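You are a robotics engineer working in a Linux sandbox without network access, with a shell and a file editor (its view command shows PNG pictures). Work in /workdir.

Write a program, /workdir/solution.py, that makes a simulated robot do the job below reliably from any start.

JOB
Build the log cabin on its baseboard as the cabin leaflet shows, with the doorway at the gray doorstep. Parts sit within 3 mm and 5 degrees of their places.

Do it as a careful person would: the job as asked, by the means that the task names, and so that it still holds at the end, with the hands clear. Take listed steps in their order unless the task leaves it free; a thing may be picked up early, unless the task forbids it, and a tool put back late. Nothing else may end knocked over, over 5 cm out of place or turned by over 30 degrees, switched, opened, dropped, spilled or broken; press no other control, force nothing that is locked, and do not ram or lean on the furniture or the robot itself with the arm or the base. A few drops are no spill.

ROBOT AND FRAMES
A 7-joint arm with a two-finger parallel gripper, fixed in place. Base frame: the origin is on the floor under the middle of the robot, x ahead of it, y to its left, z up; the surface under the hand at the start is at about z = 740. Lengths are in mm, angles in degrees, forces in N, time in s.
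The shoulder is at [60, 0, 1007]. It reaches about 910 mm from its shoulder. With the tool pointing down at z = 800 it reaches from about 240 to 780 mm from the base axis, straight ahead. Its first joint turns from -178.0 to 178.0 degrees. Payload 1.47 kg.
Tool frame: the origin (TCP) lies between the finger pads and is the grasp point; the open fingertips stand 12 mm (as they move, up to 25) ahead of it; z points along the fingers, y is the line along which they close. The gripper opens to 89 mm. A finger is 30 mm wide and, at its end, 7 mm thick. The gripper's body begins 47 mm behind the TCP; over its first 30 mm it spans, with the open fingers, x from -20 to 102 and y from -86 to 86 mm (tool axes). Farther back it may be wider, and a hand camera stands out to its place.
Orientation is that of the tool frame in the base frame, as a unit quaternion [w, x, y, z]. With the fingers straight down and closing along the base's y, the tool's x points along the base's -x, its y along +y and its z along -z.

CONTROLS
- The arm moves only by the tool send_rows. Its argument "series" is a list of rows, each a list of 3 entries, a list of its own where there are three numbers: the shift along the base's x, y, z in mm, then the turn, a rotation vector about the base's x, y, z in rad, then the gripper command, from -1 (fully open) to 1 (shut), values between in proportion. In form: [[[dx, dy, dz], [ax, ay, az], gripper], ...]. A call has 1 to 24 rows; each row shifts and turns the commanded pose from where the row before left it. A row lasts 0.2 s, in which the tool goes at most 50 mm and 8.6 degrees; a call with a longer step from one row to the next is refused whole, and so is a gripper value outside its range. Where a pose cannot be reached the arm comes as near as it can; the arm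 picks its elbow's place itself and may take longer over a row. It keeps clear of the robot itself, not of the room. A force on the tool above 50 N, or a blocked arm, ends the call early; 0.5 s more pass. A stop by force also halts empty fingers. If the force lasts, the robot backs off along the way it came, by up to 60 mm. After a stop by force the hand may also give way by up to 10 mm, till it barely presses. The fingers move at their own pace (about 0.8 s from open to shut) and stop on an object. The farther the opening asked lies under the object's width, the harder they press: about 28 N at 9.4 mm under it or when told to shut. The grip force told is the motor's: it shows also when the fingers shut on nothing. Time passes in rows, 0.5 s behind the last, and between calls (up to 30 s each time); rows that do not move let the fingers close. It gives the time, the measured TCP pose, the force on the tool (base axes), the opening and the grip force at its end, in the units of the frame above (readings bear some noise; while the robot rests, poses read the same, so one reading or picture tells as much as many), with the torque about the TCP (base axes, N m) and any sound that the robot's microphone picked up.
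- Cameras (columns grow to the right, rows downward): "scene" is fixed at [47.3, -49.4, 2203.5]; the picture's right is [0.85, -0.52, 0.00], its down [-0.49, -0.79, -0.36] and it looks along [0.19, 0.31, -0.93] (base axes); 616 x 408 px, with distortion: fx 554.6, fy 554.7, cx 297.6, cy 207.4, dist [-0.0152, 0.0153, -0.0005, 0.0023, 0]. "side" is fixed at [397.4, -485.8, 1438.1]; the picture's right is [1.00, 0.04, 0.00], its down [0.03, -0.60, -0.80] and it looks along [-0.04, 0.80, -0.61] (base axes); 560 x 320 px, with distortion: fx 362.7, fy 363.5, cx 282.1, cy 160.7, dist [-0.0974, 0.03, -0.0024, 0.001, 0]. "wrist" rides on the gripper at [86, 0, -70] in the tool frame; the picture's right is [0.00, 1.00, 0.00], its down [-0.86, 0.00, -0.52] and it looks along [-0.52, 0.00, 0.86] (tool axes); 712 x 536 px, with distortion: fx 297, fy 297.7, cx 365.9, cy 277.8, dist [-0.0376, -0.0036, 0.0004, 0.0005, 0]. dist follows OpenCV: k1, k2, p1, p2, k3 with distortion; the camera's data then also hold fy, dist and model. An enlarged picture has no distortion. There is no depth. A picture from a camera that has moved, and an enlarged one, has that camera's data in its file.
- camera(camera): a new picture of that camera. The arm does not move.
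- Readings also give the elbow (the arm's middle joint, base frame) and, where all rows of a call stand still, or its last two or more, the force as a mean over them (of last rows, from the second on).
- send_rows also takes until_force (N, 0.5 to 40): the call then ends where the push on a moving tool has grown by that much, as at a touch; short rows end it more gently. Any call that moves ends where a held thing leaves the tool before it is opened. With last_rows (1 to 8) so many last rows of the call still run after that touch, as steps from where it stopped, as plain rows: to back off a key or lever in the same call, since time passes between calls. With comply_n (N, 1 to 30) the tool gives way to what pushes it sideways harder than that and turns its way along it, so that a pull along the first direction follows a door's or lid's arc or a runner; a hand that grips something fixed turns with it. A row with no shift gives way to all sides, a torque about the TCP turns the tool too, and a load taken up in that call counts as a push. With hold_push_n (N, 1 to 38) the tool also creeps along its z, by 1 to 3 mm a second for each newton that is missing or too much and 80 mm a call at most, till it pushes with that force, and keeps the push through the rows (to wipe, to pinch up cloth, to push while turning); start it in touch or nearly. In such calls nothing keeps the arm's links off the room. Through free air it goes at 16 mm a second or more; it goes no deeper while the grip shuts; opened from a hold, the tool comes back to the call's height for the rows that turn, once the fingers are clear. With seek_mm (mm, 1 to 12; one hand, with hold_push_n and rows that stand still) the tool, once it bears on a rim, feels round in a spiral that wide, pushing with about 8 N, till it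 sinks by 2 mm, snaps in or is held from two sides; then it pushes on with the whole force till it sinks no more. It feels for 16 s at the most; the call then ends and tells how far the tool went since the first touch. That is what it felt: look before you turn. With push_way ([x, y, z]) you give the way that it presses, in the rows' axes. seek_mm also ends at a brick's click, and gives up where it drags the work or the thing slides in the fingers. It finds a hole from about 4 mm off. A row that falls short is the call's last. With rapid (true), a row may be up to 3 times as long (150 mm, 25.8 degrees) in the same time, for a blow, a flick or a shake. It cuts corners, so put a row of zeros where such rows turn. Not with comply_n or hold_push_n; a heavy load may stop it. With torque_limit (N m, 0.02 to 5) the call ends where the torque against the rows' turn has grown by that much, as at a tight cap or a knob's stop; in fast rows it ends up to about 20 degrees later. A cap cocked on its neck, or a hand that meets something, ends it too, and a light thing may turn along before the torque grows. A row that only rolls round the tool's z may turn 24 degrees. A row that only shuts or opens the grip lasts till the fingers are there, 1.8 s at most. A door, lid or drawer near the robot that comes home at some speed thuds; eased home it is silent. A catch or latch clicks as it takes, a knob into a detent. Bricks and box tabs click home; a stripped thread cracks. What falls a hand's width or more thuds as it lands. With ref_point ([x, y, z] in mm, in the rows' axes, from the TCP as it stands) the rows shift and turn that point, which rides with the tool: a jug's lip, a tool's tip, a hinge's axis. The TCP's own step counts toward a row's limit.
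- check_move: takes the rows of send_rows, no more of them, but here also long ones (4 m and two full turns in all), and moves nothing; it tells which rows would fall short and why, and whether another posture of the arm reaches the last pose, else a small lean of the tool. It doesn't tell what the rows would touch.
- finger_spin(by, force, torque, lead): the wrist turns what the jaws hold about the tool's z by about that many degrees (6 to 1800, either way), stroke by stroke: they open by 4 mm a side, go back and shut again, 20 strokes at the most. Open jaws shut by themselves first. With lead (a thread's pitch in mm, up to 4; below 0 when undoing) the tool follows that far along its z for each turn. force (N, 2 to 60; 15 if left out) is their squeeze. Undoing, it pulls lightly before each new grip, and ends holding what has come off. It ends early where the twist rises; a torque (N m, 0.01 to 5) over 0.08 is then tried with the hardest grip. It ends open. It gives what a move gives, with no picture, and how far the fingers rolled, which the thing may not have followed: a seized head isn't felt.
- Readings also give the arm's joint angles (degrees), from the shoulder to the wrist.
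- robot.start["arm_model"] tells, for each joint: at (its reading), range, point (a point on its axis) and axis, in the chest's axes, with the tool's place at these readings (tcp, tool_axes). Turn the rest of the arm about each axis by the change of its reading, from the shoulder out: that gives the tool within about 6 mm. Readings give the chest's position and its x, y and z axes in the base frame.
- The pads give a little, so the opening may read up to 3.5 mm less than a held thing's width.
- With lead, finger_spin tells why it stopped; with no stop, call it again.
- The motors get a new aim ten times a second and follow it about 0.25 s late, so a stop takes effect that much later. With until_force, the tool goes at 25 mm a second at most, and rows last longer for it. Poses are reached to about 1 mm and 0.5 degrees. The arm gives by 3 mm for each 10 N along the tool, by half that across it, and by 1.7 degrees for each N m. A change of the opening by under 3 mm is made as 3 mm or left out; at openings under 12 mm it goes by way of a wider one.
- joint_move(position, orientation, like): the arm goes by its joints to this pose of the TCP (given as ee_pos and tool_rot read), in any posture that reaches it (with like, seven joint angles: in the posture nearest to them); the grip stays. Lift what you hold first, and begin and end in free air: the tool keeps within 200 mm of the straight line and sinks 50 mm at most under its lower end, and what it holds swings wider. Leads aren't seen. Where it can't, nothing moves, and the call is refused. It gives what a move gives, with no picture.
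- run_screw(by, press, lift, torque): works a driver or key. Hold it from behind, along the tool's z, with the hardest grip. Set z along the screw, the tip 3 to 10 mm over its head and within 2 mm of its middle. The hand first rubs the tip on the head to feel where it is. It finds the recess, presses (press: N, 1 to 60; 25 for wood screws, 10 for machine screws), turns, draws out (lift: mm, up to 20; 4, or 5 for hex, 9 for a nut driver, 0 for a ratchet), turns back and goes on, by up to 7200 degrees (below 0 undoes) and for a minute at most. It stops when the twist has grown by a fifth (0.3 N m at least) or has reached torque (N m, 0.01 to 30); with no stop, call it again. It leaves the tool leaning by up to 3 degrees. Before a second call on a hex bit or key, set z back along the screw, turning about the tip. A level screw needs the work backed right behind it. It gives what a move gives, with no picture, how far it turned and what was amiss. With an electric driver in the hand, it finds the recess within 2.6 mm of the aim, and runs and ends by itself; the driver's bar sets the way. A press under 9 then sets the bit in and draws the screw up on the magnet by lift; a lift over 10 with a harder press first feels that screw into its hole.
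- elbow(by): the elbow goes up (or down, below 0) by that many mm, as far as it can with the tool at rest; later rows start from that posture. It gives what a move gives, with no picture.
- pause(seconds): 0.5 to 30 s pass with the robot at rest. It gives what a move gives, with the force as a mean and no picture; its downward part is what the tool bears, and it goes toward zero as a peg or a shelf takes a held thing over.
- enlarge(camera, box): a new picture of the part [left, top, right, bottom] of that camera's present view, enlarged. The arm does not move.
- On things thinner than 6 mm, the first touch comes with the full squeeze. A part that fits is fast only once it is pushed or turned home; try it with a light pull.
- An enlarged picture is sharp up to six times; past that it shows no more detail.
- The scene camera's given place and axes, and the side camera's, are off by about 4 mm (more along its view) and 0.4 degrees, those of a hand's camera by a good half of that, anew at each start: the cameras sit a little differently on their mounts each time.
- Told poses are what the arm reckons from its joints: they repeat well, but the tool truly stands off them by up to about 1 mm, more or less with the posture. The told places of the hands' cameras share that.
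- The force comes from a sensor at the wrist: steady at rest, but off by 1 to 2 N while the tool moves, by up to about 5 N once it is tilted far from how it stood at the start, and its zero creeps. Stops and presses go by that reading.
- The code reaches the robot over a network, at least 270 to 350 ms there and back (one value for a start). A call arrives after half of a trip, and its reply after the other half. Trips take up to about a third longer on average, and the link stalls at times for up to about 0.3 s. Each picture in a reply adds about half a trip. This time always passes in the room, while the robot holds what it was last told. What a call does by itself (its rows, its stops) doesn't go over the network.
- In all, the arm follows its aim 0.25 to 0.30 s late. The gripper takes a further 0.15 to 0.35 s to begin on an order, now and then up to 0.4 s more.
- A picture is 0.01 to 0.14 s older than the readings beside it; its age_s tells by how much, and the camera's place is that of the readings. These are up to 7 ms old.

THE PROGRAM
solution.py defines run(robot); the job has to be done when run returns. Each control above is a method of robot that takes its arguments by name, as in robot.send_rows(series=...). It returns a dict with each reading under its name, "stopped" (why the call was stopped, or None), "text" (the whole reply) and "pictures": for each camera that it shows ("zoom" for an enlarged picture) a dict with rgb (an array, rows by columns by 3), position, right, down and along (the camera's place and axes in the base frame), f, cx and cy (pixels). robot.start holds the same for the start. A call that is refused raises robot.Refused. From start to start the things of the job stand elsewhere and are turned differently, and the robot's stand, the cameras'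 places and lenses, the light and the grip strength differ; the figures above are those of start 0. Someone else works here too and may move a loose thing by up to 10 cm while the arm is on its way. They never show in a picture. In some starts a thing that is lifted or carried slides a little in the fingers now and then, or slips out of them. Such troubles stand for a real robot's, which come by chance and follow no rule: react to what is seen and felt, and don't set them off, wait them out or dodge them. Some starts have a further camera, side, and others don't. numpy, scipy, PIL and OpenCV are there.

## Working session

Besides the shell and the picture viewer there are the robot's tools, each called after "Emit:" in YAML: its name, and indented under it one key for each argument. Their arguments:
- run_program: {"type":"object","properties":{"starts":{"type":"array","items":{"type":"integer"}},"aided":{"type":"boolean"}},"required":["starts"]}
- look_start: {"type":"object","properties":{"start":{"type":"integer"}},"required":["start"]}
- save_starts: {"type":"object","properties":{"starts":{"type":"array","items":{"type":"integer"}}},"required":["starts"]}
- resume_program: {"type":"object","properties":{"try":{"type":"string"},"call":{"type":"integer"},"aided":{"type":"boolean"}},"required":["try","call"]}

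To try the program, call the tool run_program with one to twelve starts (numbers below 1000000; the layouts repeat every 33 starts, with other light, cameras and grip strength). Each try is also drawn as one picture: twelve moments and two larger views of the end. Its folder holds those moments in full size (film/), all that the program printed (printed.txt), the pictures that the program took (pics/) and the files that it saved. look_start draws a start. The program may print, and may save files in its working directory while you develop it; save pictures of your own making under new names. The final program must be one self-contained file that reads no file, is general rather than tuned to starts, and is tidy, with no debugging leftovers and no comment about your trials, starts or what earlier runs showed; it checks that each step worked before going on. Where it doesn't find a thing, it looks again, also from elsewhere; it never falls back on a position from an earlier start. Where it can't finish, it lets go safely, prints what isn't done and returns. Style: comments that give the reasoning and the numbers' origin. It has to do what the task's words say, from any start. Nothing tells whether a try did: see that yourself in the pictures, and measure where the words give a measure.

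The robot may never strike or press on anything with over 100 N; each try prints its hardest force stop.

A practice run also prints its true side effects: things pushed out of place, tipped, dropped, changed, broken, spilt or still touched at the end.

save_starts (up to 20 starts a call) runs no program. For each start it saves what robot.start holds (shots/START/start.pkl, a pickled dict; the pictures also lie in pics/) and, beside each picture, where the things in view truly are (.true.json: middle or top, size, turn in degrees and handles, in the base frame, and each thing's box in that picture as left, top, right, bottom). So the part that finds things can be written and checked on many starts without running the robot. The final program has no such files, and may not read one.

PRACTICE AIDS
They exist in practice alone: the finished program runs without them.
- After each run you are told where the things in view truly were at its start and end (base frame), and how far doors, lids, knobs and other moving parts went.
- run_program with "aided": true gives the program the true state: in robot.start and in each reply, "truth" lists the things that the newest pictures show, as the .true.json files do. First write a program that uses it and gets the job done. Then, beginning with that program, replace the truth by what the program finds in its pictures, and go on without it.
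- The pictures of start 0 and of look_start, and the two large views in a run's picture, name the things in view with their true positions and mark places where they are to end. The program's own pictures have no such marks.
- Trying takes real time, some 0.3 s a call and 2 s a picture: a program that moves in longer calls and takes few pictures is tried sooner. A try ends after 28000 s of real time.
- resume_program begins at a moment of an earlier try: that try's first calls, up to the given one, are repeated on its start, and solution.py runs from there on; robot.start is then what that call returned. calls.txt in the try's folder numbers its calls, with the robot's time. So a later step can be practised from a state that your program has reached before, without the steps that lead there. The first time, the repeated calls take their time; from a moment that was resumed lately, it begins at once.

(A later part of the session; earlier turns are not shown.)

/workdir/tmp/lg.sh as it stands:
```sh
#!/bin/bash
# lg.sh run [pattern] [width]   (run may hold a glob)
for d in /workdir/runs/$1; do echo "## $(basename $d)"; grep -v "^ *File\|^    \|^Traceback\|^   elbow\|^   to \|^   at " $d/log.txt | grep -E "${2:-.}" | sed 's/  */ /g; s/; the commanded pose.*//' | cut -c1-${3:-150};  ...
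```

```bash
cd /workdir; tmp/lg.sh "036_*" "TROUBLE|short|  ! |PRINT|SLIP" 220
```

```text
## 036_start14
 short: from [468.9 490. 887.4 -41.1 -9.7 8.5] [45.4, 54.0, 10.5, 48.0, -7.6, 91.3, 94.4] 
TROUBLE With 4 parts to go: the arm fell short.
 short: from [451.2 471. 901.6 -41.4 -12.4 11.4] [49.0, 50.8, 2.1, 50.8, -0.6, 95.3, 91.9] 
TROUBLE With 2 parts to go: the arm fell short.
PRINT The cabin is built; each part was seen in its seat.
## 036_start15
 ! 465 send_rows stopped in row 5: the held thing left the tool
 SLIP at [151.3 592.7 846. ] t 792.5 since grip 5.1 opening 0.0
TROUBLE With 9 parts to go: stopped in row 5: the held thing left the tool
TROUBLE With 7 parts to go: the long log has slid in the fingers.
 ! 902 send_rows stopped in row 5: the held thing left the tool
 SLIP at [511.7 258. 913.8] t 1531.7 since grip 5.0 opening 0.0
TROUBLE With 2 parts to go: stopped in row 5: the held thing left the tool
PRINT The cabin is built; each part was seen in its seat.
## 036_start16
TROUBLE With 5 parts to go: the gable has slid in the fingers.
PRINT The cabin is built; each part was seen in its seat.
## 036_start18
 ! 242 send_rows stopped in row 4: the held thing left the tool
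 SLIP at [414. 351.3 827.4] t 442.7 since grip 3.4 opening 0.0
TROUBLE With 15 parts to go: stopped in row 4: the held thing left the tool
 short: from [465.4 167.4 831.2 90.2 -0.4 -0.1] [31.5, 6.2, -9.0, 134.1, 1.2, 39.6, -68.4] 
 ! 732 send_rows stopped in row 4: the held thing left the tool
 SLIP at [ 378.8 -155.9 833.3] t 1293.2 since grip 3.6 opening 0.0
TROUBLE With 3 parts to go: stopped in row 4: the held thing left the tool
PRINT The cabin is built; each part was seen in its seat.
## 036_start19
 ! 451 send_rows stopped in row 10: the arm was blocked (arm near the robot's body)
TROUBLE With 9 parts to go: stopped in row 10: the arm was blocked (arm near the robot's body)
 short: from [378.6 530.4 885.2 -42.7 -12.3 11.7] [49.2, 54.0, 18.3, 49.7, -9.9, 94.2, 105.6] 
TROUBLE With 4 parts to go: the arm fell short.
PRINT The cabin is built; each part was seen in its seat.
## 036_start20
 short: from [380. 528.8 923.1 -42.8 -14.4 13.7] [54.7, 68.6, 18.4, 15.8, -12.3, 115.4, 103.6] 
 short: from [376.6 516.8 959.9 -17.6 -9.9 12.2] [57.2, 74.7, 13.6, -3.6, -8.3, 123.8, 76.4] 
 short: from [377.7 515.6 965.6 -13.7 -9.6 12.1] [56.9, 73.9, 13.6, -3.1, -8.2, 123.9, 72.5] 
 short: from [377.8 515.3 971.7 -9.9 -8.8 12.4] [56.8, 73.7, 13.9, -3.7, -7.9, 124.1, 68.7] 
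 ! 726 send_rows stopped in row 22: the held thing left the tool
 SLIP at [304.4 418.4 924.2] t 1272.8 since grip 8.4 opening 0.0
TROUBLE With 3 parts to go: stopped in row 22: the held thing left the tool
PRINT The cabin is built; each part was seen in its seat.
## 036_start21
TROUBLE With 19 parts to go: the end log isn't where it was seen.
TROUBLE With 19 parts to go: the end log isn't where it was seen.
PRINT The cabin is built; each part was seen in its seat.
## 036_start26
PRINT The cabin is built; each part was seen in its seat.
## 036_start30
TROUBLE With 19 parts to go: stopped in row 6: the force on the tool changed by as much as was asked
TROUBLE With 19 parts to go: the end log isn't where it was seen.
PRINT The cabin is built; each part was seen in its seat.
```

```bash
cd /workdir; cat dev/10_base.py dev/40_arm.py dev/50_scout.py
```

```text
"""Builds the log cabin of the leaflet on its baseboard.

The hand's camera maps the table, and each part's pose is found by fitting a
model of its edges to pictures. A part that lies on its side is first turned
upright. Just above its seat the held part and the cabin are measured in one
picture, so that the errors of the camera's mount and of the arm cancel. Each
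part is looked at again once it is let go. Lengths are in mm, angles in degrees.
"""
import collections
import contextlib
import functools
import itertools
import math

import cv2
import numpy as np
from numpy.linalg import inv
from scipy.ndimage import map_coordinates
from scipy.spatial import ConvexHull
from scipy.spatial.transform import Rotation


# ---------------------------------------------------------------- geometry

UP = np.array([0.0, 0.0, 1.0])


def unit(v):
    v = np.asarray(v, float)
    return v / np.linalg.norm(v, axis=-1, keepdims=True).clip(1e-12)


def wrap(angle):
    return (angle + 180.0) % 360.0 - 180.0


def heading(v):
    return math.degrees(math.atan2(v[1], v[0]))


def level(angle):
    """The level unit vector with that heading."""
    return np.array([math.cos(math.radians(angle)), math.sin(math.radians(angle)), 0.0])


def shift(x=0.0, y=0.0, z=0.0):
    T = np.eye(4)
    T[:3, 3] = x, y, z
    return T


def turn(x=0.0, y=0.0, z=0.0):
    """The pose for a rotation vector in degrees."""
    T = np.eye(4)
    T[:3, :3] = cv2.Rodrigues(np.radians([x, y, z], dtype=float))[0]
    return T


def frame(axes, origin):
    T = shift(*origin)
    T[:3, :3] = axes
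    return T


def carry(T, points):
    return np.asarray(points, float) @ T[:3, :3].T + T[:3, 3]


def twist(T):
    """Shift and rotation vector (degrees) of a pose, as six numbers."""
    return np.r_[T[:3, 3], Rotation.from_matrix(T[:3, :3]).as_rotvec(degrees=True)]


def untwist(v):
    return shift(*v[:3]) @ turn(*v[3:])


def blend(a, b, share):
    """The pose that lies that share of the way from a to b."""
    return a @ untwist(share * twist(inv(a) @ b))


def angle_between(a, b):
    return math.degrees(math.acos(float(np.clip(unit(a) @ unit(b), -1, 1))))


# ---------------------------------------------------------------- the arm

SHOULDER = np.array([60.0, 0.0, 1007.0])
FULL_OPEN = 89.0
SHORT = "the arm fell short"


def upright_hand(yaw):
    """The tool's axes with the fingers straight down and the camera toward `yaw`."""
    return turn(z=yaw) @ turn(x=180)


def bearing(point):
    return heading(point - SHOULDER)


def radius(point):
    return float(np.hypot(*(point - SHOULDER)[:2]))


def stance(T, wrist=None):
    """A tool pose as x, y, z, yaw and lean (a level rotation vector), to be blended linearly.

    The yaw is unwrapped as the last joint needs it, whose zero has the camera
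    pointing away from the robot. That joint's reading settles the doubtful half turn.
    """
    axis = np.cross(-UP, T[:3, 2])
    lean = unit(axis) * angle_between(-UP, T[:3, 2])
    ahead = bearing(T[:3, 3]) - (0.0 if wrist is None else wrist)
    yaw = ahead + wrap(heading((turn(*-lean) @ T)[:3, 0]) - ahead)
    return np.r_[T[:3, 3], yaw, lean[:2]]


def posed(s):
    return shift(*s[:3]) @ turn(s[4], s[5]) @ upright_hand(s[3])


def strain(T):
    """How awkward a tool pose is: 0 when easy, 1 at the arm's limits."""
    # The link lengths are those of the arm's model: the wrist lies 247 mm behind the TCP and
    # 76 mm to the robot's side, and the stretched arm takes it 649 mm from the shoulder.
    way = T[:3, 2]
    out = T[:3, 3] - 247.0 * way - SHOULDER
    span = np.linalg.norm(out - 76.0 * unit(out - way * (out @ way)))
    wrist = abs(stance(T)[3] - bearing(T[:3, 3]))
    return max(0.0, (span - 590.0) / 52.0, (250.0 - span) / 110.0,
               (250.0 - min(radius(T[:3, 3]), radius(SHOULDER + out))) / 100.0, (wrist - 110.0) / 55.0)


def shell(x0, x1, y0, y1, z0, z1, step):
    """Points on the faces of a box."""
    lines = [np.linspace(a, b, math.ceil(abs(b - a) / step) + 1)
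             for a, b in ((x0, x1), (y0, y1), (z0, z1))]
    points = np.stack(np.meshgrid(*lines), -1).reshape(-1, 3)
    return points[((points == [x0, y0, z0]) | (points == [x1, y1, z1])).any(1)]


@functools.lru_cache(None)
def hand_points(opening):
    """Points on the hand in the tool frame. All but the fingers have 5 mm to spare."""
    tip, half = tip_ahead(opening), opening / 2
    # A finger is 7 mm thick at its end and 32 mm at its joint, 60 mm farther back.
    fingers = [(x, side * (half + share * (7 + 0.42 * back)), tip - back)
               for x in (-15, -7.5, 0, 7.5, 15) for side in (-1, 1) for share in (0, 0.5, 1)
               for back in (0, 2.5, 5, 8, 12, 16, 21, 28, 36, 44)]
    return np.vstack([fingers,
                      shell(-25, 25, -half - 46, half + 46, -90, tip - 50, 12),     # linkage
                      shell(-43, 43, -62, 62, -150, -77, 16),                       # housing
                      shell(60, 107, -28, 28, -150, -50, 14),                       # camera
                      shell(-67, 55, -55, 55, -310, -95, 28)])                      # wrist


class Arm:
    """Moves the tool along straight, eased legs and keeps the newest readings."""

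    def __init__(self, robot):
        self.robot, self.readings = robot, robot.start
        self.asked = FULL_OPEN
        # The pose readings are biased against the told place of the hand's camera.
        # Everything is measured by that camera, so its pictures set the bias.
        self.bias = np.zeros(6)
        # Rows add up on the commanded pose, which the tool misses by some 0.3 mm at random.
        self.aim = self.pose
        self.agree_with(View(robot.start["pictures"]["wrist"]), 1.0)

    @property
    def pose(self):
        w, x, y, z = self.readings["tool_rot"]
        axes = turn(*self.bias[3:])[:3, :3] @ Rotation.from_quat([x, y, z, w]).as_matrix()
        return frame(axes, self.readings["ee_pos"] + self.bias[:3])

    @property
    def opening(self):
        return self.readings["opening"]

    @property
    def stance(self):
        return stance(self.aim, self.readings["joint angles"][6])

    def agree_with(self, view, share=0.15):
        before = self.pose
        self.bias += share * np.r_[(view.tool - before)[:3, 3], twist(view.tool @ inv(before))[3:]]
        self.aim = self.pose @ inv(before) @ self.aim

    def _rows(self, poses):
        grip = float(np.clip(1 - 2 * self.asked / FULL_OPEN, -1, 1))
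        return [[(b[:3, 3] - a[:3, 3]).tolist(),
                 Rotation.from_matrix(b[:3, :3] @ a[:3, :3].T).as_rotvec().tolist(), grip]
                for a, b in zip([self.aim] + poses, poses)]

    def send(self, poses, **options):
        """Goes through the poses, one for each row. Returns why it was stopped, or None."""
        for first in range(0, len(poses), 24):
            batch = poses[first:first + 24]
            self.readings = self.robot.send_rows(series=self._rows(batch), **options)
            self.aim = batch[-1]
            if self.readings["stopped"] or "out of reach" in self.readings["text"]:
                self.aim = self.pose
                return self.readings["stopped"] or SHORT
        for _ in range(4):
            if np.linalg.norm((self.pose - self.aim)[:3, 3]) < 4:
                return None
            self.readings = self.robot.pause(seconds=0.5)      # the arm lags on fast swings
        self.aim = self.pose
        return SHORT

    def path(self, goals, step=48.0, swing=8.0):
        """Poses for rows of at most `step` mm and `swing` degrees, slower near each goal."""
        poses, a = [], self.stance
        for goal in goals:
            b = stance(goal)
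            rows = max(np.linalg.norm((b - a)[:3]) / step,
                       np.linalg.norm((b - a)[3:]) * 1.05 / swing)
            count = math.ceil(rows + 1.2) if rows > 0.3 else 1
            pace = np.minimum(1.0, np.minimum(np.arange(count), np.arange(count)[::-1]) * 0.6 + 0.4)
            poses += [posed(a + (b - a) * share) for share in pace.cumsum() / pace.sum()]
            a = b
        return poses

    def move(self, *goals, step=48.0, swing=8.0, **options):
        return self.send(self.path(goals, step, swing), **options)

    def settle(self, share=0.2):
        """Waits in free air till the tool is at rest, and learns where rows really lead."""
        for _ in range(5):
            before = self.pose
            self.readings = self.robot.pause(seconds=0.5)
            if np.linalg.norm(twist(inv(before) @ self.pose)) < 0.6:
                break
        self.aim = blend(self.aim, self.pose, share)

    @property
    def winding(self):
        """Rows let joints 1 and 3 drift against each other, till one of them comes to its end."""
        return abs(self.readings["joint angles"][2])

    def raise_elbow(self):
        if self.winding > 35:
            self.readings = self.robot.elbow(by=200)
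            self.aim = blend(self.aim, self.pose, 0.5)

    def unwind(self, T):
        """Goes by the joints to a pose in free air, in a posture like that of the start."""
        ahead = bearing(T[:3, 3])
        x, y, z, w = Rotation.from_matrix(T[:3, :3]).as_quat()
        self.readings = self.robot.joint_move(
            position=T[:3, 3].tolist(), orientation=[w, x, y, z],
            like=[ahead, 0.0, 0.0, 100.0, 0.0, 80.0, ahead - stance(T)[3]])
        self.aim = self.pose

    def grip(self, opening):
        self.asked = opening
        self.send([self.aim])


# ---------------------------------------------------------------- getting about and looking

SIGHT = unit([-0.19, 0.0, 0.98])   # the middle of what the hand's camera sees past the fingers
HIGH = 1040.0                      # with the tool this high, nothing on the table is in the way


class Trouble(Exception):
    """A step didn't work out. The message says how."""


def aimed(target, distance, yaw, sight):
    """The tool pose from which the hand's camera sees the target along that sight line."""
    T = upright_hand(yaw)
    now = T[:3, :3] @ SIGHT
    T = turn(*unit(np.cross(now, sight)) * angle_between(now, sight)) @ T
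    return shift(*target - distance * sight - carry(T, EYE[:3, 3])) @ T


def vantages(target, distance, yaw, sight):
    """Reachable tool poses for seeing the target, from the wished one to ever less alike."""
    changes = itertools.product((0, -30, 30, -60, 60), range(0, 61, 10), range(0, 360, 30),
                                (0, 50, 100, 170, 250))
    for swing, tilt, way, more in sorted(changes, key=lambda c: abs(c[0]) / 3 + c[1] + c[3] / 5):
        line = turn(*tilt * level(way))[:3, :3] @ sight
        if line[2] < -0.55 and (tilt or not way):
            T = aimed(target, distance + more, yaw + swing, line)
            if strain(T) < 0.85:
                yield T


def eased(T):
    """The pose, drawn in toward the robot or out from it as far as the arm's reach asks."""
    way = level(bearing(T[:3, 3]))
    poses = [shift(*gap * way) @ T for gap in sorted(range(-200, 201, 20), key=abs)]
    return min(poses, key=lambda pose: round(max(0.8, strain(pose)), 2))


class Scout:
    """Moves the hand about the table without touching anything, and keeps the map of it."""

    def __init__(self, robot):
        self.robot, self.arm = robot, Arm(robot)
        self.lens = View(robot.start["pictures"]["wrist"])
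        self.mount, self.cast = np.eye(4), np.zeros(2)
        self.world, self.mapped = None, False
        self.surveys = 0
        self.held, self.hold = None, None      # the part in the hand, and its pose in the tool frame

    def room(self, T, opening=None, skip=(), enough=15.0):
        """How far the hand, with what it holds, stays from everything when the tool is at T."""
        points = hand_points(round(self.arm.opening if opening is None else opening))
        if self.held:
            points = np.vstack([points, carry(self.hold, self.held.shape.at[::4])])
        return self.world.clearance(carry(T, points), skip, enough)

    def way_to(self, goal):
        """The lowest free way to the goal: up, across (or in a bow round the robot) and down."""
        start = self.arm.aim
        if self.world is None:
            return shift(z=max(0.0, HIGH - start[2, 3])) @ start, goal
        margin = min(self.room(start), self.room(goal)) - 2
        ease = max(0.97, strain(start), strain(goal)) + 0.02
        middle = posed((self.arm.stance + stance(goal)) / 2)
        wide = shift(*(450 - radius(middle[:3, 3])) * level(bearing(middle[:3, 3]))) @ middle
        ways = [[goal]]
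        for height in np.arange(min(start[2, 3], goal[2, 3]), HIGH + 100, 25.0):
            a, b, c, d = (eased(shift(z=max(0.0, height - T[2, 3])) @ T)
                          for T in (start, middle, wide, goal))
            ways += [[a, d, goal], [a, b, d, goal], [a, c, d, goal]]
        for way in ways:
            poses = self.arm.path(way, step=15.0, swing=6.0)
            if all(strain(T) < ease for T in poses) and all(self.room(T) > margin for T in poses):
                return way
        raise Trouble("there is no free way for the hand")

    def travel(self, goal):
        """Goes there in free air. Where its joints must swing far, the arm needs a second go."""
        arm = self.arm
        for attempt, pace in enumerate((1.0, 0.6, 0.6, 0.4, 0.4)):
            stop = arm.move(*self.way_to(goal), step=48.0 * pace, swing=8.0 * pace)
            if stop not in (None, SHORT):
                break
            arm.raise_elbow()
            if not stop and (arm.winding < 70 or attempt > 1):
                return
            if arm.winding >= 70 or attempt == 2:
                self.straighten()
        raise Trouble(stop)

    def straighten(self):
        """Resets the arm's posture. A move by the joints may sink by 50 mm, so the hand goes up."""
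        arm = self.arm
        rest = (shift(*SHOULDER[:2], HIGH + 40) @ turn(z=bearing(arm.aim[:3, 3])) @ shift(x=530)
                @ upright_hand(0))
        stop = arm.move(*self.way_to(rest))
        if stop not in (None, SHORT):
            raise Trouble(stop)
        if arm.pose[2, 3] > HIGH - 80:
            arm.unwind(rest)

    def go(self, *goals, **options):
        stop = self.arm.move(*goals, **options)
        if stop:
            raise Trouble(stop)

    def shot(self, points):
        """An enlarged picture of the points and their surroundings from where the hand is."""
        self.arm.settle()
        self.lens.T = self.arm.pose @ EYE
        pixels = self.lens.project(points)[0]
        # Outside these bounds the picture shows only the hand or is blurred by the lens.
        low = np.clip(pixels.min(0), [60, 0], [560, 280])
        high = np.clip(pixels.max(0), low + 100, [660, 380])
        picture = self.robot.enlarge(camera="wrist", box=[int(c) for c in (*low, *high)])
        view = View(picture["pictures"]["zoom"], self.arm.opening, self.mount, self.cast)
        self.arm.agree_with(view)
        return view

    def look(self, target, span, distance, yaw, sight):
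        """A picture of all within `span` of the target, from as near the wished place as may be."""
        for T in vantages(target, distance, yaw, sight):
            if self.room(T, enough=25.0) >= 25.0 if self.world else T[2, 3] >= HIGH:
                self.travel(T)
                return self.shot(target + [span * level(angle) for angle in range(0, 360, 30)])
        raise Trouble("there is no place to look from")

    def look_across(self, body, spare=45.0):
        """Two pictures of a part, 20 degrees to either side of it, which gives its height."""
        across = 0.36 * level(heading(body.T[:3, 0]) + 90)
        across *= np.sign(across @ (body.middle - self.arm.pose[:3, 3]) + 1e-6)
        length = body.size[0]
        return [self.look(body.middle, length / 2 + spare, 170 + 0.6 * length,
                          bearing(body.middle), unit(side * across - UP)) for side in (1, -1)]

    def find_table(self):
        """Finds the table with the fixed camera; if that fails, the hand's camera looks round."""
        scene = View(self.robot.camera(camera="scene")["pictures"]["scene"])
        scene.cast = colour_cast([scene])
        table, views = find_table([scene]), []
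        here = self.arm.pose[:3, 3]
        for swing, tilt in itertools.product((-100, -50, 0, 50, 100), (20, 55)):
            if table is None:
                yaw = bearing(here) + swing
                self.travel(eased(shift(*here[:2], HIGH + 100) @ turn(*tilt * level(yaw - 90))
                                  @ upright_hand(yaw)))
                self.arm.settle()
                views.append(View(self.robot.camera(camera="wrist")["pictures"]["wrist"], FULL_OPEN))
        if views:
            table = find_table(self.balance(views))
        if table is None:
            raise Trouble("the table isn't to be seen")
        return table

    def balance(self, views):
        self.cast = colour_cast(views)
        for view in views:
            view.cast = self.cast
        return views

    def survey(self, table):
        """Pictures of the table's front part in two rows, which overlap by half.

        Each new survey looks from other places than the last.
        """
        sight = unit(0.2 * min(self.surveys, 1) * level(137.0 * self.surveys) - UP)
        self.surveys += 1
        side = np.sign(carry(inv(table), self.arm.pose[:3, 3])[0] + 1e-6)
        spots = [(side * way * u, depth - TABLE[1] / 2, 10.0)
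                 for way, depth in ((1, 110), (-1, 300)) for u in (460, 230, 0, -230, -460)]
        return [self.look(spot, 270.0, 400.0, heading(table[:3, 1]), sight)
                for spot in carry(table, spots)]

    def look_round(self):
        """Pictures of the cabin from above and from four sides, each time from other ones."""
        middle = carry(self.world.base.T, [0, 0, 40])
        ahead, swing = heading(self.world.table[:3, 1]), 34.0 * self.surveys % 90 - 45
        self.surveys += 1
        return [self.look(middle, 170.0, 290.0, ahead, unit(slant * level(ahead + swing + way) - UP))
                for slant, way in ((0.5, 90), (0.5, 0), (0.5, -90), (0.4, 180), (0, 0))]

    def map_table(self):
        """Makes the map, and calibrates the hand's camera on the baseboard."""
        self.world, self.mount = None, np.eye(4)
        table = self.find_table()
        views = self.balance(self.survey(table))
        table = next(T for T in (find_table(views), table) if T is not None)
        base = find_base(views, table)
        if base is None:
            raise Trouble("the baseboard isn't to be seen")
        self.world = World(views, table, base)
        self.world.discover(views)
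        # Seen from all round, the baseboard tells how the camera sits on the hand,
        # except for how high; a touch between the sills supplies that.
        ahead = heading(table[:3, 1])
        for swing, tilt, way in ((0, 25, 180), (0, 20, 0), (75, 22, 150), (75, 12, -90),
                                 (-75, 12, 90), (-75, 22, 210)):
            sight = -unit(UP + math.tan(math.radians(tilt)) * level(ahead + way))
            views.append(self.look(base.T[:3, 3], 170.0, 270.0, ahead + swing, sight))
        fit([base], views, [4, 4, 4, 0.1, 0.1, 1], self.world.loose)
        base.T = shift(z=self.feel(base.T) - base.T[2, 3]) @ base.T
        self.mount = fit([base], views, [4, 4, 0.2, 0.1, 0.1, 1], self.world.loose, (4, 2, 1.5),
                         mount_slack=[3, 3, 3, 0.4, 0.4, 0.4])
        if base.match < 0.6:
            raise Trouble("the pictures of the baseboard don't agree")
        self.world = World(views, table, base)
        self.world.discover(views)
        self.world.infer_rails()
        self.mapped = True

    def feel(self, spot):
        """The height at which the shut fingers touch down on a spot of the baseboard."""
        self.arm.grip(0.0)
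        T = min((spot @ shift(z=tip_ahead(0)) @ upright_hand(yaw) for yaw in (0, 180)), key=strain)
        self.travel(shift(z=40) @ T)
        self.go(shift(z=14) @ T)
        touched = self.arm.move(shift(z=-10) @ T, step=2.0, until_force=3.5)
        height = self.arm.pose[2, 3] - tip_ahead(0)
        self.go(shift(z=50) @ T)
        if not touched or abs(height - TABLE_Z - BASE_H) > 4:
            raise Trouble("the fingers didn't meet the baseboard")
        return height

    def examine(self, body):
        """Looks at a loose part closely and tells anew what lies there."""
        world, views, middle = self.world, self.look_across(body), body.middle
        fallen = world.on_base(body) or world.raised(body)
        world.loose.remove(body)
        if fallen and world.confirm(body, views):
            return body
        for new in world.revise(views, middle):
            if new.kind == body.kind and np.linalg.norm(new.middle - middle) < 25:
                return new
        raise Trouble(f"the {body.name} isn't where it was seen")

    def take_stock(self):
        """Surveys the table anew, and searches for the parts that are then still missing."""
        world = self.world
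        views = self.survey(world.table)
        world.start_afresh(views)
        for first in (True, False):
            if not (world.missing or first and world.surplus):
                return
            views += self.look_round()
            # Of a kind that there are too many of, some may be pieces of the missing part.
            world.loose = [body for body in world.loose if body.kind not in world.surplus
                           or body.match > 0.6 and not (world.on_base(body) or world.raised(body))]
            for kind in list(world.missing.elements()):
                world.search(views, kind)
            world.discover(views)
```

```bash
cd /workdir; cat dev/70_build.py
```

```text
# ---------------------------------------------------------------- handling the parts

def surroundings(body, spare):
    low, high = body.shape.low - spare, body.shape.high + spare
    return carry(body.T, box(low[0], high[0], low[1], high[1], low[2], high[2]))


class Handler(Scout):
    """Picks parts up, sets them down and pushes them."""

    def pick(self, grip, skew=3.0):
        """Takes a part up. It may be `skew` mm wider between the pads than when it lies square."""
        body, arm = grip.body, self.arm
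        arm.grip(grip.opening)
        self.travel(grip.T @ shift(z=-HOVER))
        # A last look, as someone may have moved the part while the arm was on its way.
        seen = body.T
        view = self.shot(surroundings(body, 30))
        dark = np.median(view.sample(view.project(body.points[None])[0]).max(2)) < 25
        fit_along(body, [view], SLIDING, self.world.cabin + self.world.loose, shift(*body.middle))
        if dark and body.match < 0.45:
            body.T = seen                          # the hand's own shadow hides it
        elif body.match < 0.25 or abs(body.points - carry(seen, body.shape.points)).max() > 5:
            body.T = seen
            raise Trouble(f"the {body.name} isn't where it was seen")
        T = grip.T
        self.world.misses.append(T)                # till the part is seen to come along
        self.go(T @ shift(z=-28))
        self.go(T, step=4.0, until_force=5)
        arm.grip(0.0)
        if not 0.45 * grip.width < arm.opening < grip.opening - 3.5:
            raise Trouble(f"the fingers shut to {arm.opening:.0f} mm on the {body.name}")
        self.world.loose.remove(body)
        self.held, self.hold, self.width, body.aloft = body, grip.hold, arm.opening, True
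        # The part may be caught under another, so the first of the way is felt.
        self.go(T @ shift(z=-8), step=4.0, until_force=8)
        self.go(T @ shift(z=-HOVER), step=15.0)
        self.check_hold()
        self.world.misses.pop()
        # The pads give, so that the opening may read up to 3.5 mm less than the width.
        if not -4.2 < self.width - grip.width < skew:
            raise Trouble(f"the {body.name} has turned between the pads")

    def check_hold(self):
        if self.arm.opening < self.width - 4:
            raise Trouble(f"the {self.held.name} slipped out")

    def let_go(self, spare=8.0):
        """Opens the fingers a little. The part counts as loose where the hand had it."""
        body, self.held = self.held, None
        body.T, body.aloft = self.arm.pose @ self.hold, False
        self.world.loose.append(body)
        self.arm.grip(min(FULL_OPEN, self.width + spare + 1))
        return body

    def withdraw(self):
        T = self.arm.aim
        self.go(T @ shift(z=-8), step=8.0)
        self.go(T @ shift(z=-HOVER))

    def put(self, spots):
        """Sets the held part down on the first of the spots that suits the hand; gives its pose.

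        If none does, the fingers may touch down before the part, which then sinks the last bit.
        """
        hand = hand_points(round(self.width + 11))
        for pose, lift, ease in ((pose, *lax) for lax in ((3, 0.8), (12, 0.95))
                                 for pose in spots(self.world, self.held)):
            T = pose @ inv(self.hold)
            way = [shift(z=lift) @ T @ shift(z=-back) for back in (0, 20, HOVER)]
            if all(strain(P) < ease and self.world.clearance(carry(P, hand), (), 2) > 1.3 for P in way):
                break
        else:
            raise Trouble(f"there is no room to set the {self.held.name} down")
        self.travel(shift(z=30) @ T)
        self.check_hold()
        # A part that has slid in the fingers may land early.
        if not self.arm.move(shift(z=8) @ T, step=4.0, until_force=4):
            self.arm.move(shift(z=-6) @ T, step=1.5, until_force=4)
        self.check_hold()
        self.let_go(10.0)
        self.arm.settle()
        self.withdraw()
        return pose

    def shove(self, start, *way):
        """Pushes with the shut fingers from a tool pose through further ones."""
        self.arm.grip(0.0)
        self.travel(start @ shift(z=-HOVER))
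        self.go(start @ shift(z=-25))
        self.go(start, step=4.0, until_force=5)
        self.arm.move(*way, step=2.5, until_force=6)
        self.go(shift(*10 * unit((start - way[-1])[:3, 3])) @ self.arm.aim, step=4.0)
        self.withdraw()

    def drag(self, start, end):
        """Presses lightly on a part with the shut fingers, whose pads take it along."""
        self.arm.grip(0.0)
        self.travel(start @ shift(z=-HOVER))
        self.go(start @ shift(z=-15))
        if self.arm.move(shift(z=-9) @ start, step=1.5, until_force=3):
            self.arm.move(shift(*(end - start)[:3, 3]) @ self.arm.aim, step=2.5, hold_push_n=5)
        self.arm.move(self.arm.aim @ shift(z=-15), step=8.0)
        self.arm.settle(1.0)                       # holding the push has shifted the commanded pose
        self.withdraw()

    def free_hand(self):
        """Backs off after a step has failed, and sets down what the hand still holds."""
        arm = self.arm
        arm.settle()
        if self.held and arm.opening < self.width - 4:
            self.held = None
        if not self.held and arm.asked == 0 and arm.opening > 4:
            arm.grip(min(FULL_OPEN, arm.opening + 9))
        if self.room(arm.pose, enough=20.0) < 20:
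            arm.move(arm.aim @ shift(z=-40), step=5.0, until_force=15)
        if self.world.cabin_lost:
            self.world.relocate(self.survey(self.world.table))
        if self.held:
            self.put(free_spots)


# ---------------------------------------------------------------- building

def share_of_tolerance(off):
    """A misfit as a share of the 3 mm and 5 degrees that the job allows."""
    return max(np.linalg.norm(off[:3]) / 3.0, np.linalg.norm(off[3:]) / 5.0)


class Builder(Handler):
    """Sets the parts into the cabin, one seat after the other."""

    def __init__(self, robot):
        super().__init__(robot)
        self.checked = True        # whether the cabin was looked at since it may have been jogged
        self.settings = collections.Counter()      # how often a part was let go in each seat

    def find_cabin(self, views, trust=1.0):
        """Measures where the cabin stands. Its height is known by touch.

        Only the baseboard is fitted, as walls that have drifted would draw the fit along.
        """
        world, before = self.world, self.world.base.T
        fit([world.base], views, [3, 3, 0.01, 0.01, 0.01, 0.7],
            world.placed + world.loose + [self.held] * bool(self.held), (4, 2, 1.2))
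        seen, world.base.T = world.base.T, before
        if world.cabin_lost:
            raise Trouble("the baseboard isn't where it was seen")
        moved = np.linalg.norm((seen - before)[:3, 3]) > 2.5       # more than a picture can err
        world.move_cabin(seen if moved else blend(before, seen, trust))

    def line_up(self, pose):
        """Measures the held part and the cabin in one picture; gives the tool's pose for seating.

        For that a part is held beside its wall, and a slat past the roof's end, so that it
        stands out against other colours.
        """
        world, body = self.world, self.held
        place = world.base.T @ pose
        T = place @ inv(self.hold)
        axis, gap, away = (0, 32, T[:3, 0]) if body.kind == "slat" else (
            1, 38, (place - world.base.T)[:3, 3])
        aside = gap * unit(place[:3, axis] * [1, 1, 0]) * np.sign(place[:3, axis] @ away)
        self.travel(eased(shift(*aside + 70 * UP) @ T))
        self.check_hold()
        view = self.shot(carry(self.arm.aim, box(-20, 130, -85, 85, 80, 80)))
        self.check_hold()
        body.T = view.tool @ self.hold
        # One slanting view errs by some 0.5 mm, nearly as much as the arm, so it counts in part.
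        self.find_cabin([view], 0.6)
        # The pads leave the part free only to slide and swivel between them.
        give, pads = 0.3 if body.kind == "slat" else 1.0, view.tool @ shift(z=15)
        before = body.T
        fit_along(body, [view], [5, 0.5, give, 0.2, 1.5 * give, 0.3], world.cabin, pads)
        self.hold = inv(view.tool) @ body.T
        # One picture can't well tell a large slide from a swivel. A new grip settles that.
        if body.match < 0.3 or abs(twist(inv(pads) @ body.T @ inv(before) @ pads)).max() > 3:
            raise Trouble(f"the {body.name} has slid in the fingers")
        # The blur round a part's end makes it seem 0.4 mm farther ahead than it is.
        return world.base.T @ pose @ inv(self.hold) @ shift(x=0.4)

    def set_in(self, seat, pose):
        """Lowers the held part into its seat, and lets go once it has sunk all the way."""
        # The notches have 0.7 mm of play, which adds up from course to course. The first try aims
        # halfway to where the notches below were seen, and later ones by that play to each side.
        drift = self.world.drift_under(seat)
        for share, along, across in ((0.5, 0, 0), (1, 0, 0), (1, 0.7, 0), (1, -0.7, 0),
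                                     (1, 0, 0.7), (1, 0, -0.7)):
            aim = shift(*share * drift) @ pose @ shift(along, across)
            T = self.line_up(aim)
            up = (self.world.base.T @ pose)[:3, 2] * np.sign(pose[2, 2])
            self.go(shift(*36 * up) @ T, step=25.0)
            if self.arm.move(shift(*13 * up) @ T, step=5.0, until_force=6):
                raise Trouble(f"something is in the way of the {seat.name}")
            # A slat isn't pressed down, which would twist it out of the fingers.
            depth = 0 if seat.kind == "slat" else 4
            touched = self.arm.move(shift(*-depth * up) @ T, step=1.2, until_force=4)
            self.check_hold()
            # A log whose notch has missed stays 4.9 mm high, or half that on its round shoulder.
            if (self.arm.pose - T)[:3, 3] @ up < 2.0 and (touched or not depth):
                if depth:
                    self.draw_to(T[:3, 3] + self.world.base.T[:3, :3] @ (pose - aim)[:3, 3])
                self.settings[seat] += 1
                body = self.let_go()
                self.withdraw()
                return body
            self.go(shift(*26 * up) @ T, step=10.0)
        raise Trouble(f"the {seat.name} doesn't go in")

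    def draw_to(self, point):
        """Draws a part that has sunk in sideways to its true place; the wall below follows."""
        way = (point - self.arm.pose[:3, 3]) * [1, 1, 0]
        if np.linalg.norm(way) > 0.5:
            self.go(shift(*way) @ self.arm.aim, step=2.0)

    def misfit(self, body, seat):
        """Looks at a part in the cabin; gives how far it is off its seat, along its own axes."""
        world = self.world
        views = self.look_across(body)
        self.find_cabin(views)
        place = min((world.base.T @ seat.T @ twin for twin in TWINS[seat.kind]),
                    key=lambda T: np.linalg.norm(T - body.T))
        body.T = place
        if seat.kind == "slat":
            fit_along(body, views, [3, 3, 3, 3, 2, 2], world.cabin, None)
        else:
            fit([body], views, [3, 3, 3, 0.3, 2, 2], world.cabin, (5, 2.5, 1.2))
        if body.match < 0.4:
            raise Trouble(f"the {seat.name} isn't to be seen in its seat")
        return twist(inv(place) @ body.T)

    def accept(self, body, seat, strict=False):
        """Counts the part as built in if it is seen in its seat, after a nudge if need be."""
        world = self.world
        off = self.misfit(body, seat)
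        for past in (0, 1, 2):
            ways = list(nudges(world, body, seat, past))
            if not ways or share_of_tolerance(off * [0, 1, 1, 1, 1, 1]) > 1.5:
                break
            for way in ways:
                self.shove(*way)
            off = self.misfit(body, seat)
        body.error = share_of_tolerance(off)
        # The measurement is good to about 0.5 mm, so a strict look keeps that in hand. A slat that
        # lies flat against its stop would gain nothing by being set anew.
        if body.error > (1.5 if seat.kind == "slat" else 0.83 if strict else 1.0):
            return False
        world.loose.remove(body)
        world.placed.append(body)
        body.seat = seat
        if seat.kind != "slat":
            body.drift = (inv(world.base.T) @ body.T - seat.T)[:3, 3] * [1, 1, 0]
            body.T = world.base.T @ seat.T
        return True

    def check_cabin(self):
        """Looks again at the parts that may have been jogged. Those amiss count as loose again."""
        for body in self.world.topmost:
            self.accept(self.world.unseat(body), body.seat)
        self.checked = True

    def prepare(self, body):
        """Does the next thing that is needed before a part can be taken for its seat."""
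        world = self.world
        grip = any_grip(world, body)
        way = None if grip else freeing(world, body)
        if not (grip or way) and world.on_base(body) and world.placed:
            # It has fallen where the walls shut it in, so the newest part comes off again.
            return self.prepare(world.unseat(world.placed[-1]))
        if way:
            (self.drag if way[0] else self.shove)(*way[1:])
        elif not grip:
            raise Trouble(f"the {body.name} can't be gripped")
        elif body.upright:
            self.pick(grip)
            self.put(free_spots)
        else:
            self.pick(grip)
            pose = self.put(ledge_spots)
            if body.kind == "gable":
                self.shove(*righting(pose))

    def advance(self):
        """Fills the next seat, or does one thing that is needed first."""
        world = self.world
        # Whatever lies loose on the baseboard or on other parts is in the way, and goes first.
        strays = [body for body in world.loose if world.on_base(body) and world.vacant]
        if not (strays or self.checked):
            return self.check_cabin()
        seat = world.vacant[0]
        parts = strays or [body for body in world.loose if body.kind == seat.kind]
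        if not parts:
            raise Trouble(f"no {NAMES[seat.kind]} is to be seen")
        body = self.examine(min(parts, key=lambda part: (
            not world.raised(part), not part.upright, radius(part.middle))))
        if body.kind != seat.kind or len(strays) > 1:
            return self.prepare(body)
        strict = self.settings[seat] < 2
        if strays and is_near(world, body, seat) and self.accept(body, seat, strict):
            return None
        for grip in grips(world, body, for_seating=True) if body.upright else ():
            pose = seating(world, seat, grip) if is_free(world, grip) else None
            if pose is not None:
                self.pick(grip, skew=0.8)
                self.checked &= len(world.vacant) > 1      # the whole roof gets a last look
                return self.accept(self.set_in(seat, pose), seat, strict)
        return self.prepare(body)

    def recover(self, again):
        """Frees the hand after a trouble, and makes the map good if there is reason to doubt it."""
        self.free_hand()
        if self.world.missing:
            self.checked = False                   # a part may have fallen on the cabin
        if self.world.missing or self.world.surplus or again:
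            self.take_stock()

    def build(self):
        """Works through the seats, with a bounded number of tries for each."""
        rounds, troubles = collections.Counter(), collections.Counter()
        shaken = False
        while self.undone or not self.checked:
            stage = len(self.undone)
            rounds[stage] += 1
            if rounds[stage] > 30 or troubles[stage] > 9:
                return
            try:
                if not self.mapped:
                    self.map_table()
                elif shaken:
                    self.recover(troubles[stage] > 1)
                shaken = False
                self.advance()
            except (Trouble, self.robot.Refused) as trouble:
                print(f"With {stage} parts to go: {trouble}.")
                troubles[stage] += 1
                shaken = True

    @property
    def undone(self):
        return self.world.vacant if self.mapped else SEATS

    def retire(self):
        """Leaves the hand empty and high over the table."""
        arm = self.arm
        with contextlib.suppress(Trouble, self.robot.Refused):
            if self.held:
                self.free_hand()
        if self.held:
            # No free spot was to be had, so the part goes down where the hand is.
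            arm.move(shift(z=TABLE_Z - arm.aim[2, 3]) @ arm.aim, step=5.0, until_force=4)
            self.let_go()
        arm.move(eased(shift(z=max(0.0, HIGH - arm.aim[2, 3])) @ arm.aim))


def run(robot):
    builder = Builder(robot)
    try:
        builder.build()
    finally:
        builder.retire()
    faults = [f"the {seat.name} isn't in" for seat in builder.undone]
    if builder.mapped:
        faults += [f"the {body.seat.name} is off its place" for body in builder.world.placed
                   if body.error > 1]
    if not (faults or builder.checked):
        faults = ["the roof didn't get its last look"]
    print("Not done: " + "; ".join(faults) + "." if faults else
          "The cabin is built; each part was seen in its seat.")
```

```bash
cd /workdir; cat dev/60_plan.py dev/25_seats.py
```

```text
# ---------------------------------------------------------------- grips and ways

HOVER = 50.0                       # the hand comes to a part, and leaves it, straight over this way
FINGER_W = 30.0
PUSH_GAP = 6.0                     # so far behind a part the fingers come down to push it
OVERHANG = 2.5                     # how far past a ledge the middle of a part's weight is let go


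class Grip:
    """A way to take a part across its section, and the opening to come with."""

    def __init__(self, body, tool, hold, width, opening):
        self.body, self.width, self.opening = body, width, opening
        self.tool = tool           # the tool's pose in the part's frame
        self.hold = hold           # the part's pose in the tool frame, once the pads have shut

    @property
    def T(self):
        return self.body.T @ self.tool


def grips(world, body, for_seating):
    """The grips on a part, best first.

    For seating, the pads lie flat on the part, and its end (a doorway log's notched one) lies
    45 to 97 mm ahead, where the camera measures it well.
    """
    half = body.size[0] / 2
    best = {"door": -13.0}.get(body.kind, max(0.0, half - 88))
    stations = [best + s * gap for gap in (0, 5, 10, 18, 30, 45, 62, 80) for s in (-1, 1)][1:]
    rises = {"slat": (1.5, 2.5), "gable": (13.0, 22.0)}.get(body.kind, (2.5, 6.0, 10.5))
    if not body.upright:
        rises = (2.5, 6.0)
        if body.kind == "gable":                               # foot to apex, or foot to lip
            rises, stations = (2.5, 6.0, 10.5), (0, -7, 7, -half - 1, half + 1)
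    pitches = (0, -10, 10, -20, 20) if for_seating else (0, -15, 15, -30, 30, -45, 45)
    rolls = (0,) if for_seating else (0, -10, 10, -20, 20)
    if not for_seating and abs((body.T @ body.resting)[2, 1]) > 0.4:
        rolls += (-40, 40)                                     # it leans, so the pads must turn it
    spares = (12.0, 6.0) if body.match > 0.55 else (20.0, 12.0, 6.0)
    # A doorway log is short enough to be taken by its ends too.
    flips = (0, 180, 90, 270) if body.kind == "door" and not for_seating else (0, 180)
    options = itertools.product(flips, stations, rises, pitches, rolls, spares)

    def cost(option):
        flip, along, rise, pitch, roll, spare = option
        return (abs(along - best) / 20 + rises.index(rise) + abs(pitch) / 15 + abs(roll) / 5
                + 1.5 * spares.index(spare) + wrists[flip] / 200 + flip % 180 / 20
                + 6 * failures[flip, along])

    frames = {flip: body.resting @ turn(z=flip) for flip in flips}
    wrists = {flip: abs(wrap(heading((body.T @ F)[:3, 0]) - bearing(body.middle)))
              for flip, F in frames.items()}
    # Where a grip has failed, something unseen may be in the way.
    failures = {(flip, along): sum(math.dist(carry(body.T @ F, [along, 0, 0])[:2], miss[:2, 3]) < 25
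                                   for miss in world.misses)
                for flip, F in frames.items() for along in stations}
    sections = {}
    for flip, along, rise, pitch, roll, spare in sorted(options, key=cost):
        if abs(along) > (13 if flip % 180 else half + 1) or for_seating and (
                not 45 <= half - along <= 97 or body.kind == "door" and flip):
            continue
        if (flip, along) not in sections:
            points = carry(inv(frames[flip]), body.shape.at)
            across = points[abs(points[:, 0] - along) < 15, 1]
            sections[flip, along] = across.min(), across.max(), points[:, 2].min()
        low, high, under = sections[flip, along]
        # `rise` is the height of the fingertips' lowest corner over the part's underside.
        height = under + rise + 15 * abs(math.sin(math.radians(pitch))) \
            + (high - low) / 2 * abs(math.sin(math.radians(roll)))
        tips = frames[flip] @ shift(along, (low + high) / 2, height)
        hand = turn(y=pitch) @ turn(x=180) @ shift(z=-tip_ahead(high - low))
        tool = tips @ turn(x=roll) @ hand
        # Each pad has to reach 3 mm down a side of the part.
        x, y, z = carry(inv(tool), body.shape.at).T
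        pinched = y[(abs(x) < 14) & (z < tip_ahead(high - low) - 3)]
        if min(pinched.max(initial=0), -pinched.min(initial=0)) > (high - low) / 2 - 2:
            # Rolled pads may or may not turn the part with them, so half of the roll is assumed.
            yield Grip(body, tool, inv(tips @ turn(x=roll / 2) @ hand), high - low,
                       min(FULL_OPEN, high - low + spare + 0.4 * abs(roll)))


def is_free(world, grip):
    """Do the hand, on its way in and as it shuts, and the part, on its way out, stay clear?"""
    body, hand = grip.body, hand_points(round(grip.opening))
    way = [grip.T @ shift(z=-back) for back in (0, 12, 28, HOVER)]
    return (all(world.clearance(carry(T, hand), (), 2) >= 1.3 for T in way)
            and world.clearance(carry(grip.T, hand_points(round(grip.width))), [body], 2) >= 1.3
            and all(world.clearance(carry(T @ inv(grip.tool), body.shape.at[::4]), [body], 2) > 0
                    for T in way[1:])
            and max(strain(way[0]), strain(way[-1])) < 0.95
            and all(abs(twist(inv(miss) @ grip.T)).max() > 8 for miss in world.misses))


def any_grip(world, body):
    options = grips(world, body, for_seating=False)
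    return next((grip for grip in options if is_free(world, grip)), None)


def is_near(world, body, seat):
    """Does the part lie in its seat, or a slat at least in line with it?"""
    offs = [twist(inv(world.base.T @ seat.T @ twin) @ body.T) for twin in TWINS[seat.kind]]
    return any((abs(off) < [30 if seat.kind == "slat" else 4, 4, 4, 10, 5, 5]).all() for off in offs)


def seating(world, seat, grip):
    """The pose, in the baseboard's frame, in which a part so gripped can be let go; or None."""
    hand = hand_points(round(grip.width + 8))
    for entry in seat.entries:
        poses = [entry @ twin for twin in TWINS[seat.kind]]
        tools = [(world.base.T @ pose @ inv(grip.hold), pose) for pose in poses]
        for T, pose in sorted(tools, key=lambda pair: strain(pair[0])):
            if T[2, 2] < -0.7 and max(strain(T), strain(shift(z=25) @ T)) < 0.92 and all(
                    world.clearance(carry(T @ shift(z=-back), hand), [grip.body], 2) > 0.4
                    for back in (0, 10, 25)):
                return pose
    return None


def free_spots(world, body):
    """Poses in which the part would lie as it does now, but level, clear of all and easy to reach."""
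    under = carry(inv(body.resting), body.shape.points)[:, 2].min()
    spots = carry(world.table, [(u, v, 0) for u in range(-560, 561, 20)
                                for v in range(60 - int(TABLE[1] / 2), 61, 20)])
    for spot in sorted(spots, key=lambda p: abs(radius(p) - 480) + math.dist(p, body.middle) / 4):
        for swing in (0, 180, 90, -90):
            T = (shift(*spot[:2], world.ground(spot[None])[0] - under)
                 @ turn(z=heading(world.table[:3, 0]) + swing) @ inv(body.resting))
            points = carry(T, body.shape.at[::4])
            if np.ptp(world.ground(points)) == 0 and world.has_room(points, 22.0, body):
                yield T


def ledge_spots(world, body):
    """Poses on the boards' edges from which a lying part rolls off once it is let go.

    The 9 mm drop gives a log a quarter turn; a gable, whose foot is to overhang, stays leaning
    on the edge.
    """
    lying = inv(body.resting)
    low = carry(lying, body.shape.points).min(0)
    weight = carry(lying, body.shape.weight)
    spots = []
    for board, yaw, flip in itertools.product(world.boards, (0, 90, 180, 270), (0, 180)):
        pose = turn(z=flip) @ shift(0, -weight[1], -low[2]) @ lying
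        if body.kind != "gable" or pose[1, 2] > 0:
            half = abs(carry(turn(z=yaw), board.shape.high))
            reach = half[0] + 0.6 * low[0]
            for along in np.arange(-reach, reach, 15.0):
                edge = board.T @ turn(z=yaw) @ shift(along, -half[1] - OVERHANG, BOARD_H)
                beyond = max(0.0, abs(along) - low[0] + 5 - half[0])   # past the board's corner
                spots.append((abs(radius(edge[:3, 3]) - 480) + 15 * beyond, edge, pose))
    for _, edge, pose in sorted(spots, key=lambda spot: spot[0]):
        points = carry(pose, body.shape.at[::4])
        swept = carry(edge, np.vstack([points, points - [0, 16, 5], points - [0, 32, 5]]))
        if not (world.on_table(swept, 10) and world.has_room(swept, 12.0, body)):
            continue
        way = righting(edge @ pose) if body.kind == "gable" else ()
        if all(strain(T) < 0.8 and world.clearance(carry(T, hand_points(0)), (), 2) > 1.3 for T in way):
            yield edge @ pose


def pushing(*frames):
    """Tool poses that have the shut fingers' narrow side at each frame, facing along its x."""
    ways = [[T @ shift(-FINGER_W / 2, 0, tip_ahead(0)) @ upright_hand(yaw) for T in frames]
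            for yaw in (0, 180)]
    return min(ways, key=lambda way: max(map(strain, way)))


def righting(T):
    """The way on which the shut fingers stand up a gable that was let go on a ledge.

    As the gable rises round the ledge, its foot's upper edge goes from 25 mm before the ledge
    and 13 mm up, first inward and then steeply down. The fingers follow that edge, which would
    jam if it had to slide along them.
    """
    weight = carry(T, SHAPES["gable"].weight) - (GABLE_W / 2 + BOARD_H) * UP
    ledge = shift(*weight) @ turn(z=heading(T[:3, 2])) @ shift(x=OVERHANG)
    return pushing(*(ledge @ shift(-gap, 0, height)
                     for gap, height in ((40, 10), (19, 9.5), (16, 2.5), (13, 2.5))))


def nudges(world, body, seat, past):
    """The ways on which the shut fingers push a gable or slat along to its seat, or so far past.

    Across the roof a slat goes with the gables, so these are held to less than half the tolerance.
    """
    error = (body.T - world.base.T @ seat.T)[:3, 3]
    jobs = {"gable": [(seat, 1.3, past)],
            "slat": [(other, 2.0, 0) for other in SEATS if other.kind == "gable"] + [(seat, 1.6, past)]}
    for pushed, limit, beyond in jobs.get(seat.kind, ()):
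        place = world.base.T @ pushed.T
        off = error @ place[:3, 0]
        if abs(off) > limit:
            end = (shift(*place[:3, 3]) @ turn(z=heading(-off * place[:3, 0]))
                   @ shift(SHAPES[pushed.kind].low[0], 0, -4))
            yield pushing(end @ shift(x=-abs(off) - PUSH_GAP), end @ shift(x=beyond))


def pushes(body):
    """Headings, and tool poses from which the shut fingers could push a part that way."""
    for lean, aside, rise, yaw, way in itertools.product(
            (0, -20, 20), (0, -4, 4), (3.0, 10.5), (90, -90, 0, 180), (90, 270, 0, 180)):
        ahead = heading(body.T[:3, 0]) + way
        points = carry(turn(z=-ahead) @ body.T, body.shape.at)
        tail = points[points[:, 0] < points[:, 0].min() + (8 if way % 180 else 3)]
        behind = PUSH_GAP + (7 if yaw % 180 else FINGER_W / 2)
        if rise < np.ptp(tail[:, 2]) - 2.8:
            yield ahead, (turn(z=ahead) @ shift(tail[:, 0].min() - behind, tail[:, 1].mean() + aside,
                                                tail[:, 2].min() + rise)
                          @ turn(x=lean) @ shift(z=tip_ahead(0)) @ upright_hand(yaw))


def drags(body):
    """Headings, and tool poses from which the shut fingers could come down on a part to drag it."""
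    top = shift(*body.middle[:2], body.points[:, 2].max() + 4) @ turn(z=heading(body.T[:3, 0]))
    ways = [90, 270] + [way + slant for slant in (0, -6, 6, -15, 15, -35, 35) for way in (0, 180)]
    for lean, station, yaw, way in itertools.product(
            (0, -12, 12, -24, 24), (0, -0.25, 0.25, -0.45, 0.45), (0, 180), ways):
        yield heading(body.T[:3, 0]) + way, (top @ shift(x=station * body.size[0]) @ turn(x=lean)
                                             @ shift(z=tip_ahead(0)) @ upright_hand(yaw))


def freeing(world, body):
    """How the shut fingers move a hemmed-in part: whether they drag, and from where to where.

    They go as far as it takes for a grip, or else, off the baseboard, to where the part has most room.
    """
    here = body.T
    # A sample of the grips is enough, and one that is found so has some room to spare.
    sample = list(grips(world, body, for_seating=False))
    sample = sample[::1 + len(sample) // 400]

    @functools.lru_cache(None)
    def outcome(ahead, distance):
        """None if the part can't go so far; else 1000 if it can be gripped there, or its room."""
        points = carry(turn(z=-ahead) @ here, body.shape.at)
        points = points[points[:, 2] > points[:, 2].min() + 3]
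        if world.raised(body):                                 # only its nose can run into something
            points = points[points[:, 0] > points[:, 0].max() - 10]
        gaps = [world.clearance(carry(turn(z=ahead) @ shift(x=gone), points), [body], 2)
                for gone in range(0, distance + 1, 5)]
        # The part may brush along what it lies against.
        if min(gaps) < min(0.0, gaps[0]) - 1.5 or not world.on_table(
                body.middle + distance * level(ahead), 40):
            return None
        body.T = shift(*distance * level(ahead)) @ here
        worth = 1000 if any(is_free(world, grip) for grip in sample) else world.room_round(body)
        body.T = here
        return worth

    best = world.room_round(body) + 2 if not world.on_base(body) else 999, None
    ways = [(False, PUSH_GAP + 3, *way) for way in pushes(body)]
    ways += [(True, 0, *way) for way in drags(body) if not world.raised(body)]
    for drag, slack, ahead, start in ways:
        if strain(start) > 0.9 or any(
                world.clearance(carry(start @ shift(z=-back), hand_points(0)), (), 2) < 1
                for back in (0, 20, HOVER)):
            continue
        for distance in (10, 20, 30, 45, 60, 80, 100, 120, 140):
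            end = shift(*(distance + slack) * level(ahead)) @ start
            if (strain(end) > 0.9 or world.clearance(carry(end, hand_points(0)), [body], 2) < 0
                    or outcome(ahead, distance) is None):
                break
            if outcome(ahead, distance) > best[0]:
                best = outcome(ahead, distance), (drag, start, end)
            if best[0] == 1000:
                return best[1]
    return best[1]



# ---------------------------------------------------------------- the cabin

HALF_TURNS = [np.eye(4), turn(x=180), turn(z=180), turn(y=180)]
# The turns that leave a part alike.
TWINS = {"long": HALF_TURNS, "end": HALF_TURNS, "slat": HALF_TURNS,
         "door": HALF_TURNS[:2], "gable": HALF_TURNS[::2]}


class Seat:
    """A part's place in the cabin, as a pose in the baseboard's frame."""

    def __init__(self, name, kind, T):
        self.name, self.kind, self.T = name, kind, T
        self.entries = [T]         # the poses in which the part may be let go
        if kind == "slat":
            # Square to the back slope the hand would be out of reach, and its lower finger would
            # land on the slat below. So a slat is let go less steep than the roof and 2 mm over
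            # it, far enough up the slope to fall clear of its stop, to which it then slides.
            edge = shift(y=SLAT_W / 2, z=-SLAT_H / 2)
            self.entries = [T @ shift(0, 3.5 + less / 10, 2.0) @ edge @ turn(x=-less) @ inv(edge)
                            for less in (7, 10, 13, 17, 21)]


def leaflet_seats():
    """The cabin leaflet's steps 2 to 10. Each course lies half a log over the one before."""
    seats = []
    for course in range(1, 8):
        z = course * LOG_H / 2
        sides = (("left", -1), ("right", 1))
        if course % 2:
            kind = "end" if course < 7 else "gable"
            parts = [(side, kind, shift(s * BAY_X, 0, z) @ turn(z=90)) for side, s in sides]
        else:
            parts = [("back", "long", shift(0, BAY_Y, z))]
            parts += [("front", "long", shift(0, -BAY_Y, z))] if course == 6 else [
                (side, "door", shift(s * (BAY_X - 18.5), -BAY_Y, z) @ turn(z=90 - s * 90))
                for side, s in sides]
        seats += [Seat(f"{side} {NAMES[kind]} of course {course}", kind, T)
                  for side, kind, T in parts]
    eave = shift(0, -EAVE_X, 3 * LOG_H + EAVE_Z) @ turn(x=SLOPE)
    return seats + [Seat(f"{row} {side} roof slat", "slat",
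                         turn(z=yaw) @ eave @ shift(y=(k + 0.5) * SLAT_W, z=SLAT_H / 2))
                    for k, row in enumerate(("lower", "upper"))
                    for side, yaw in (("back", 180), ("front", 0))]


SEATS = leaflet_seats()
```

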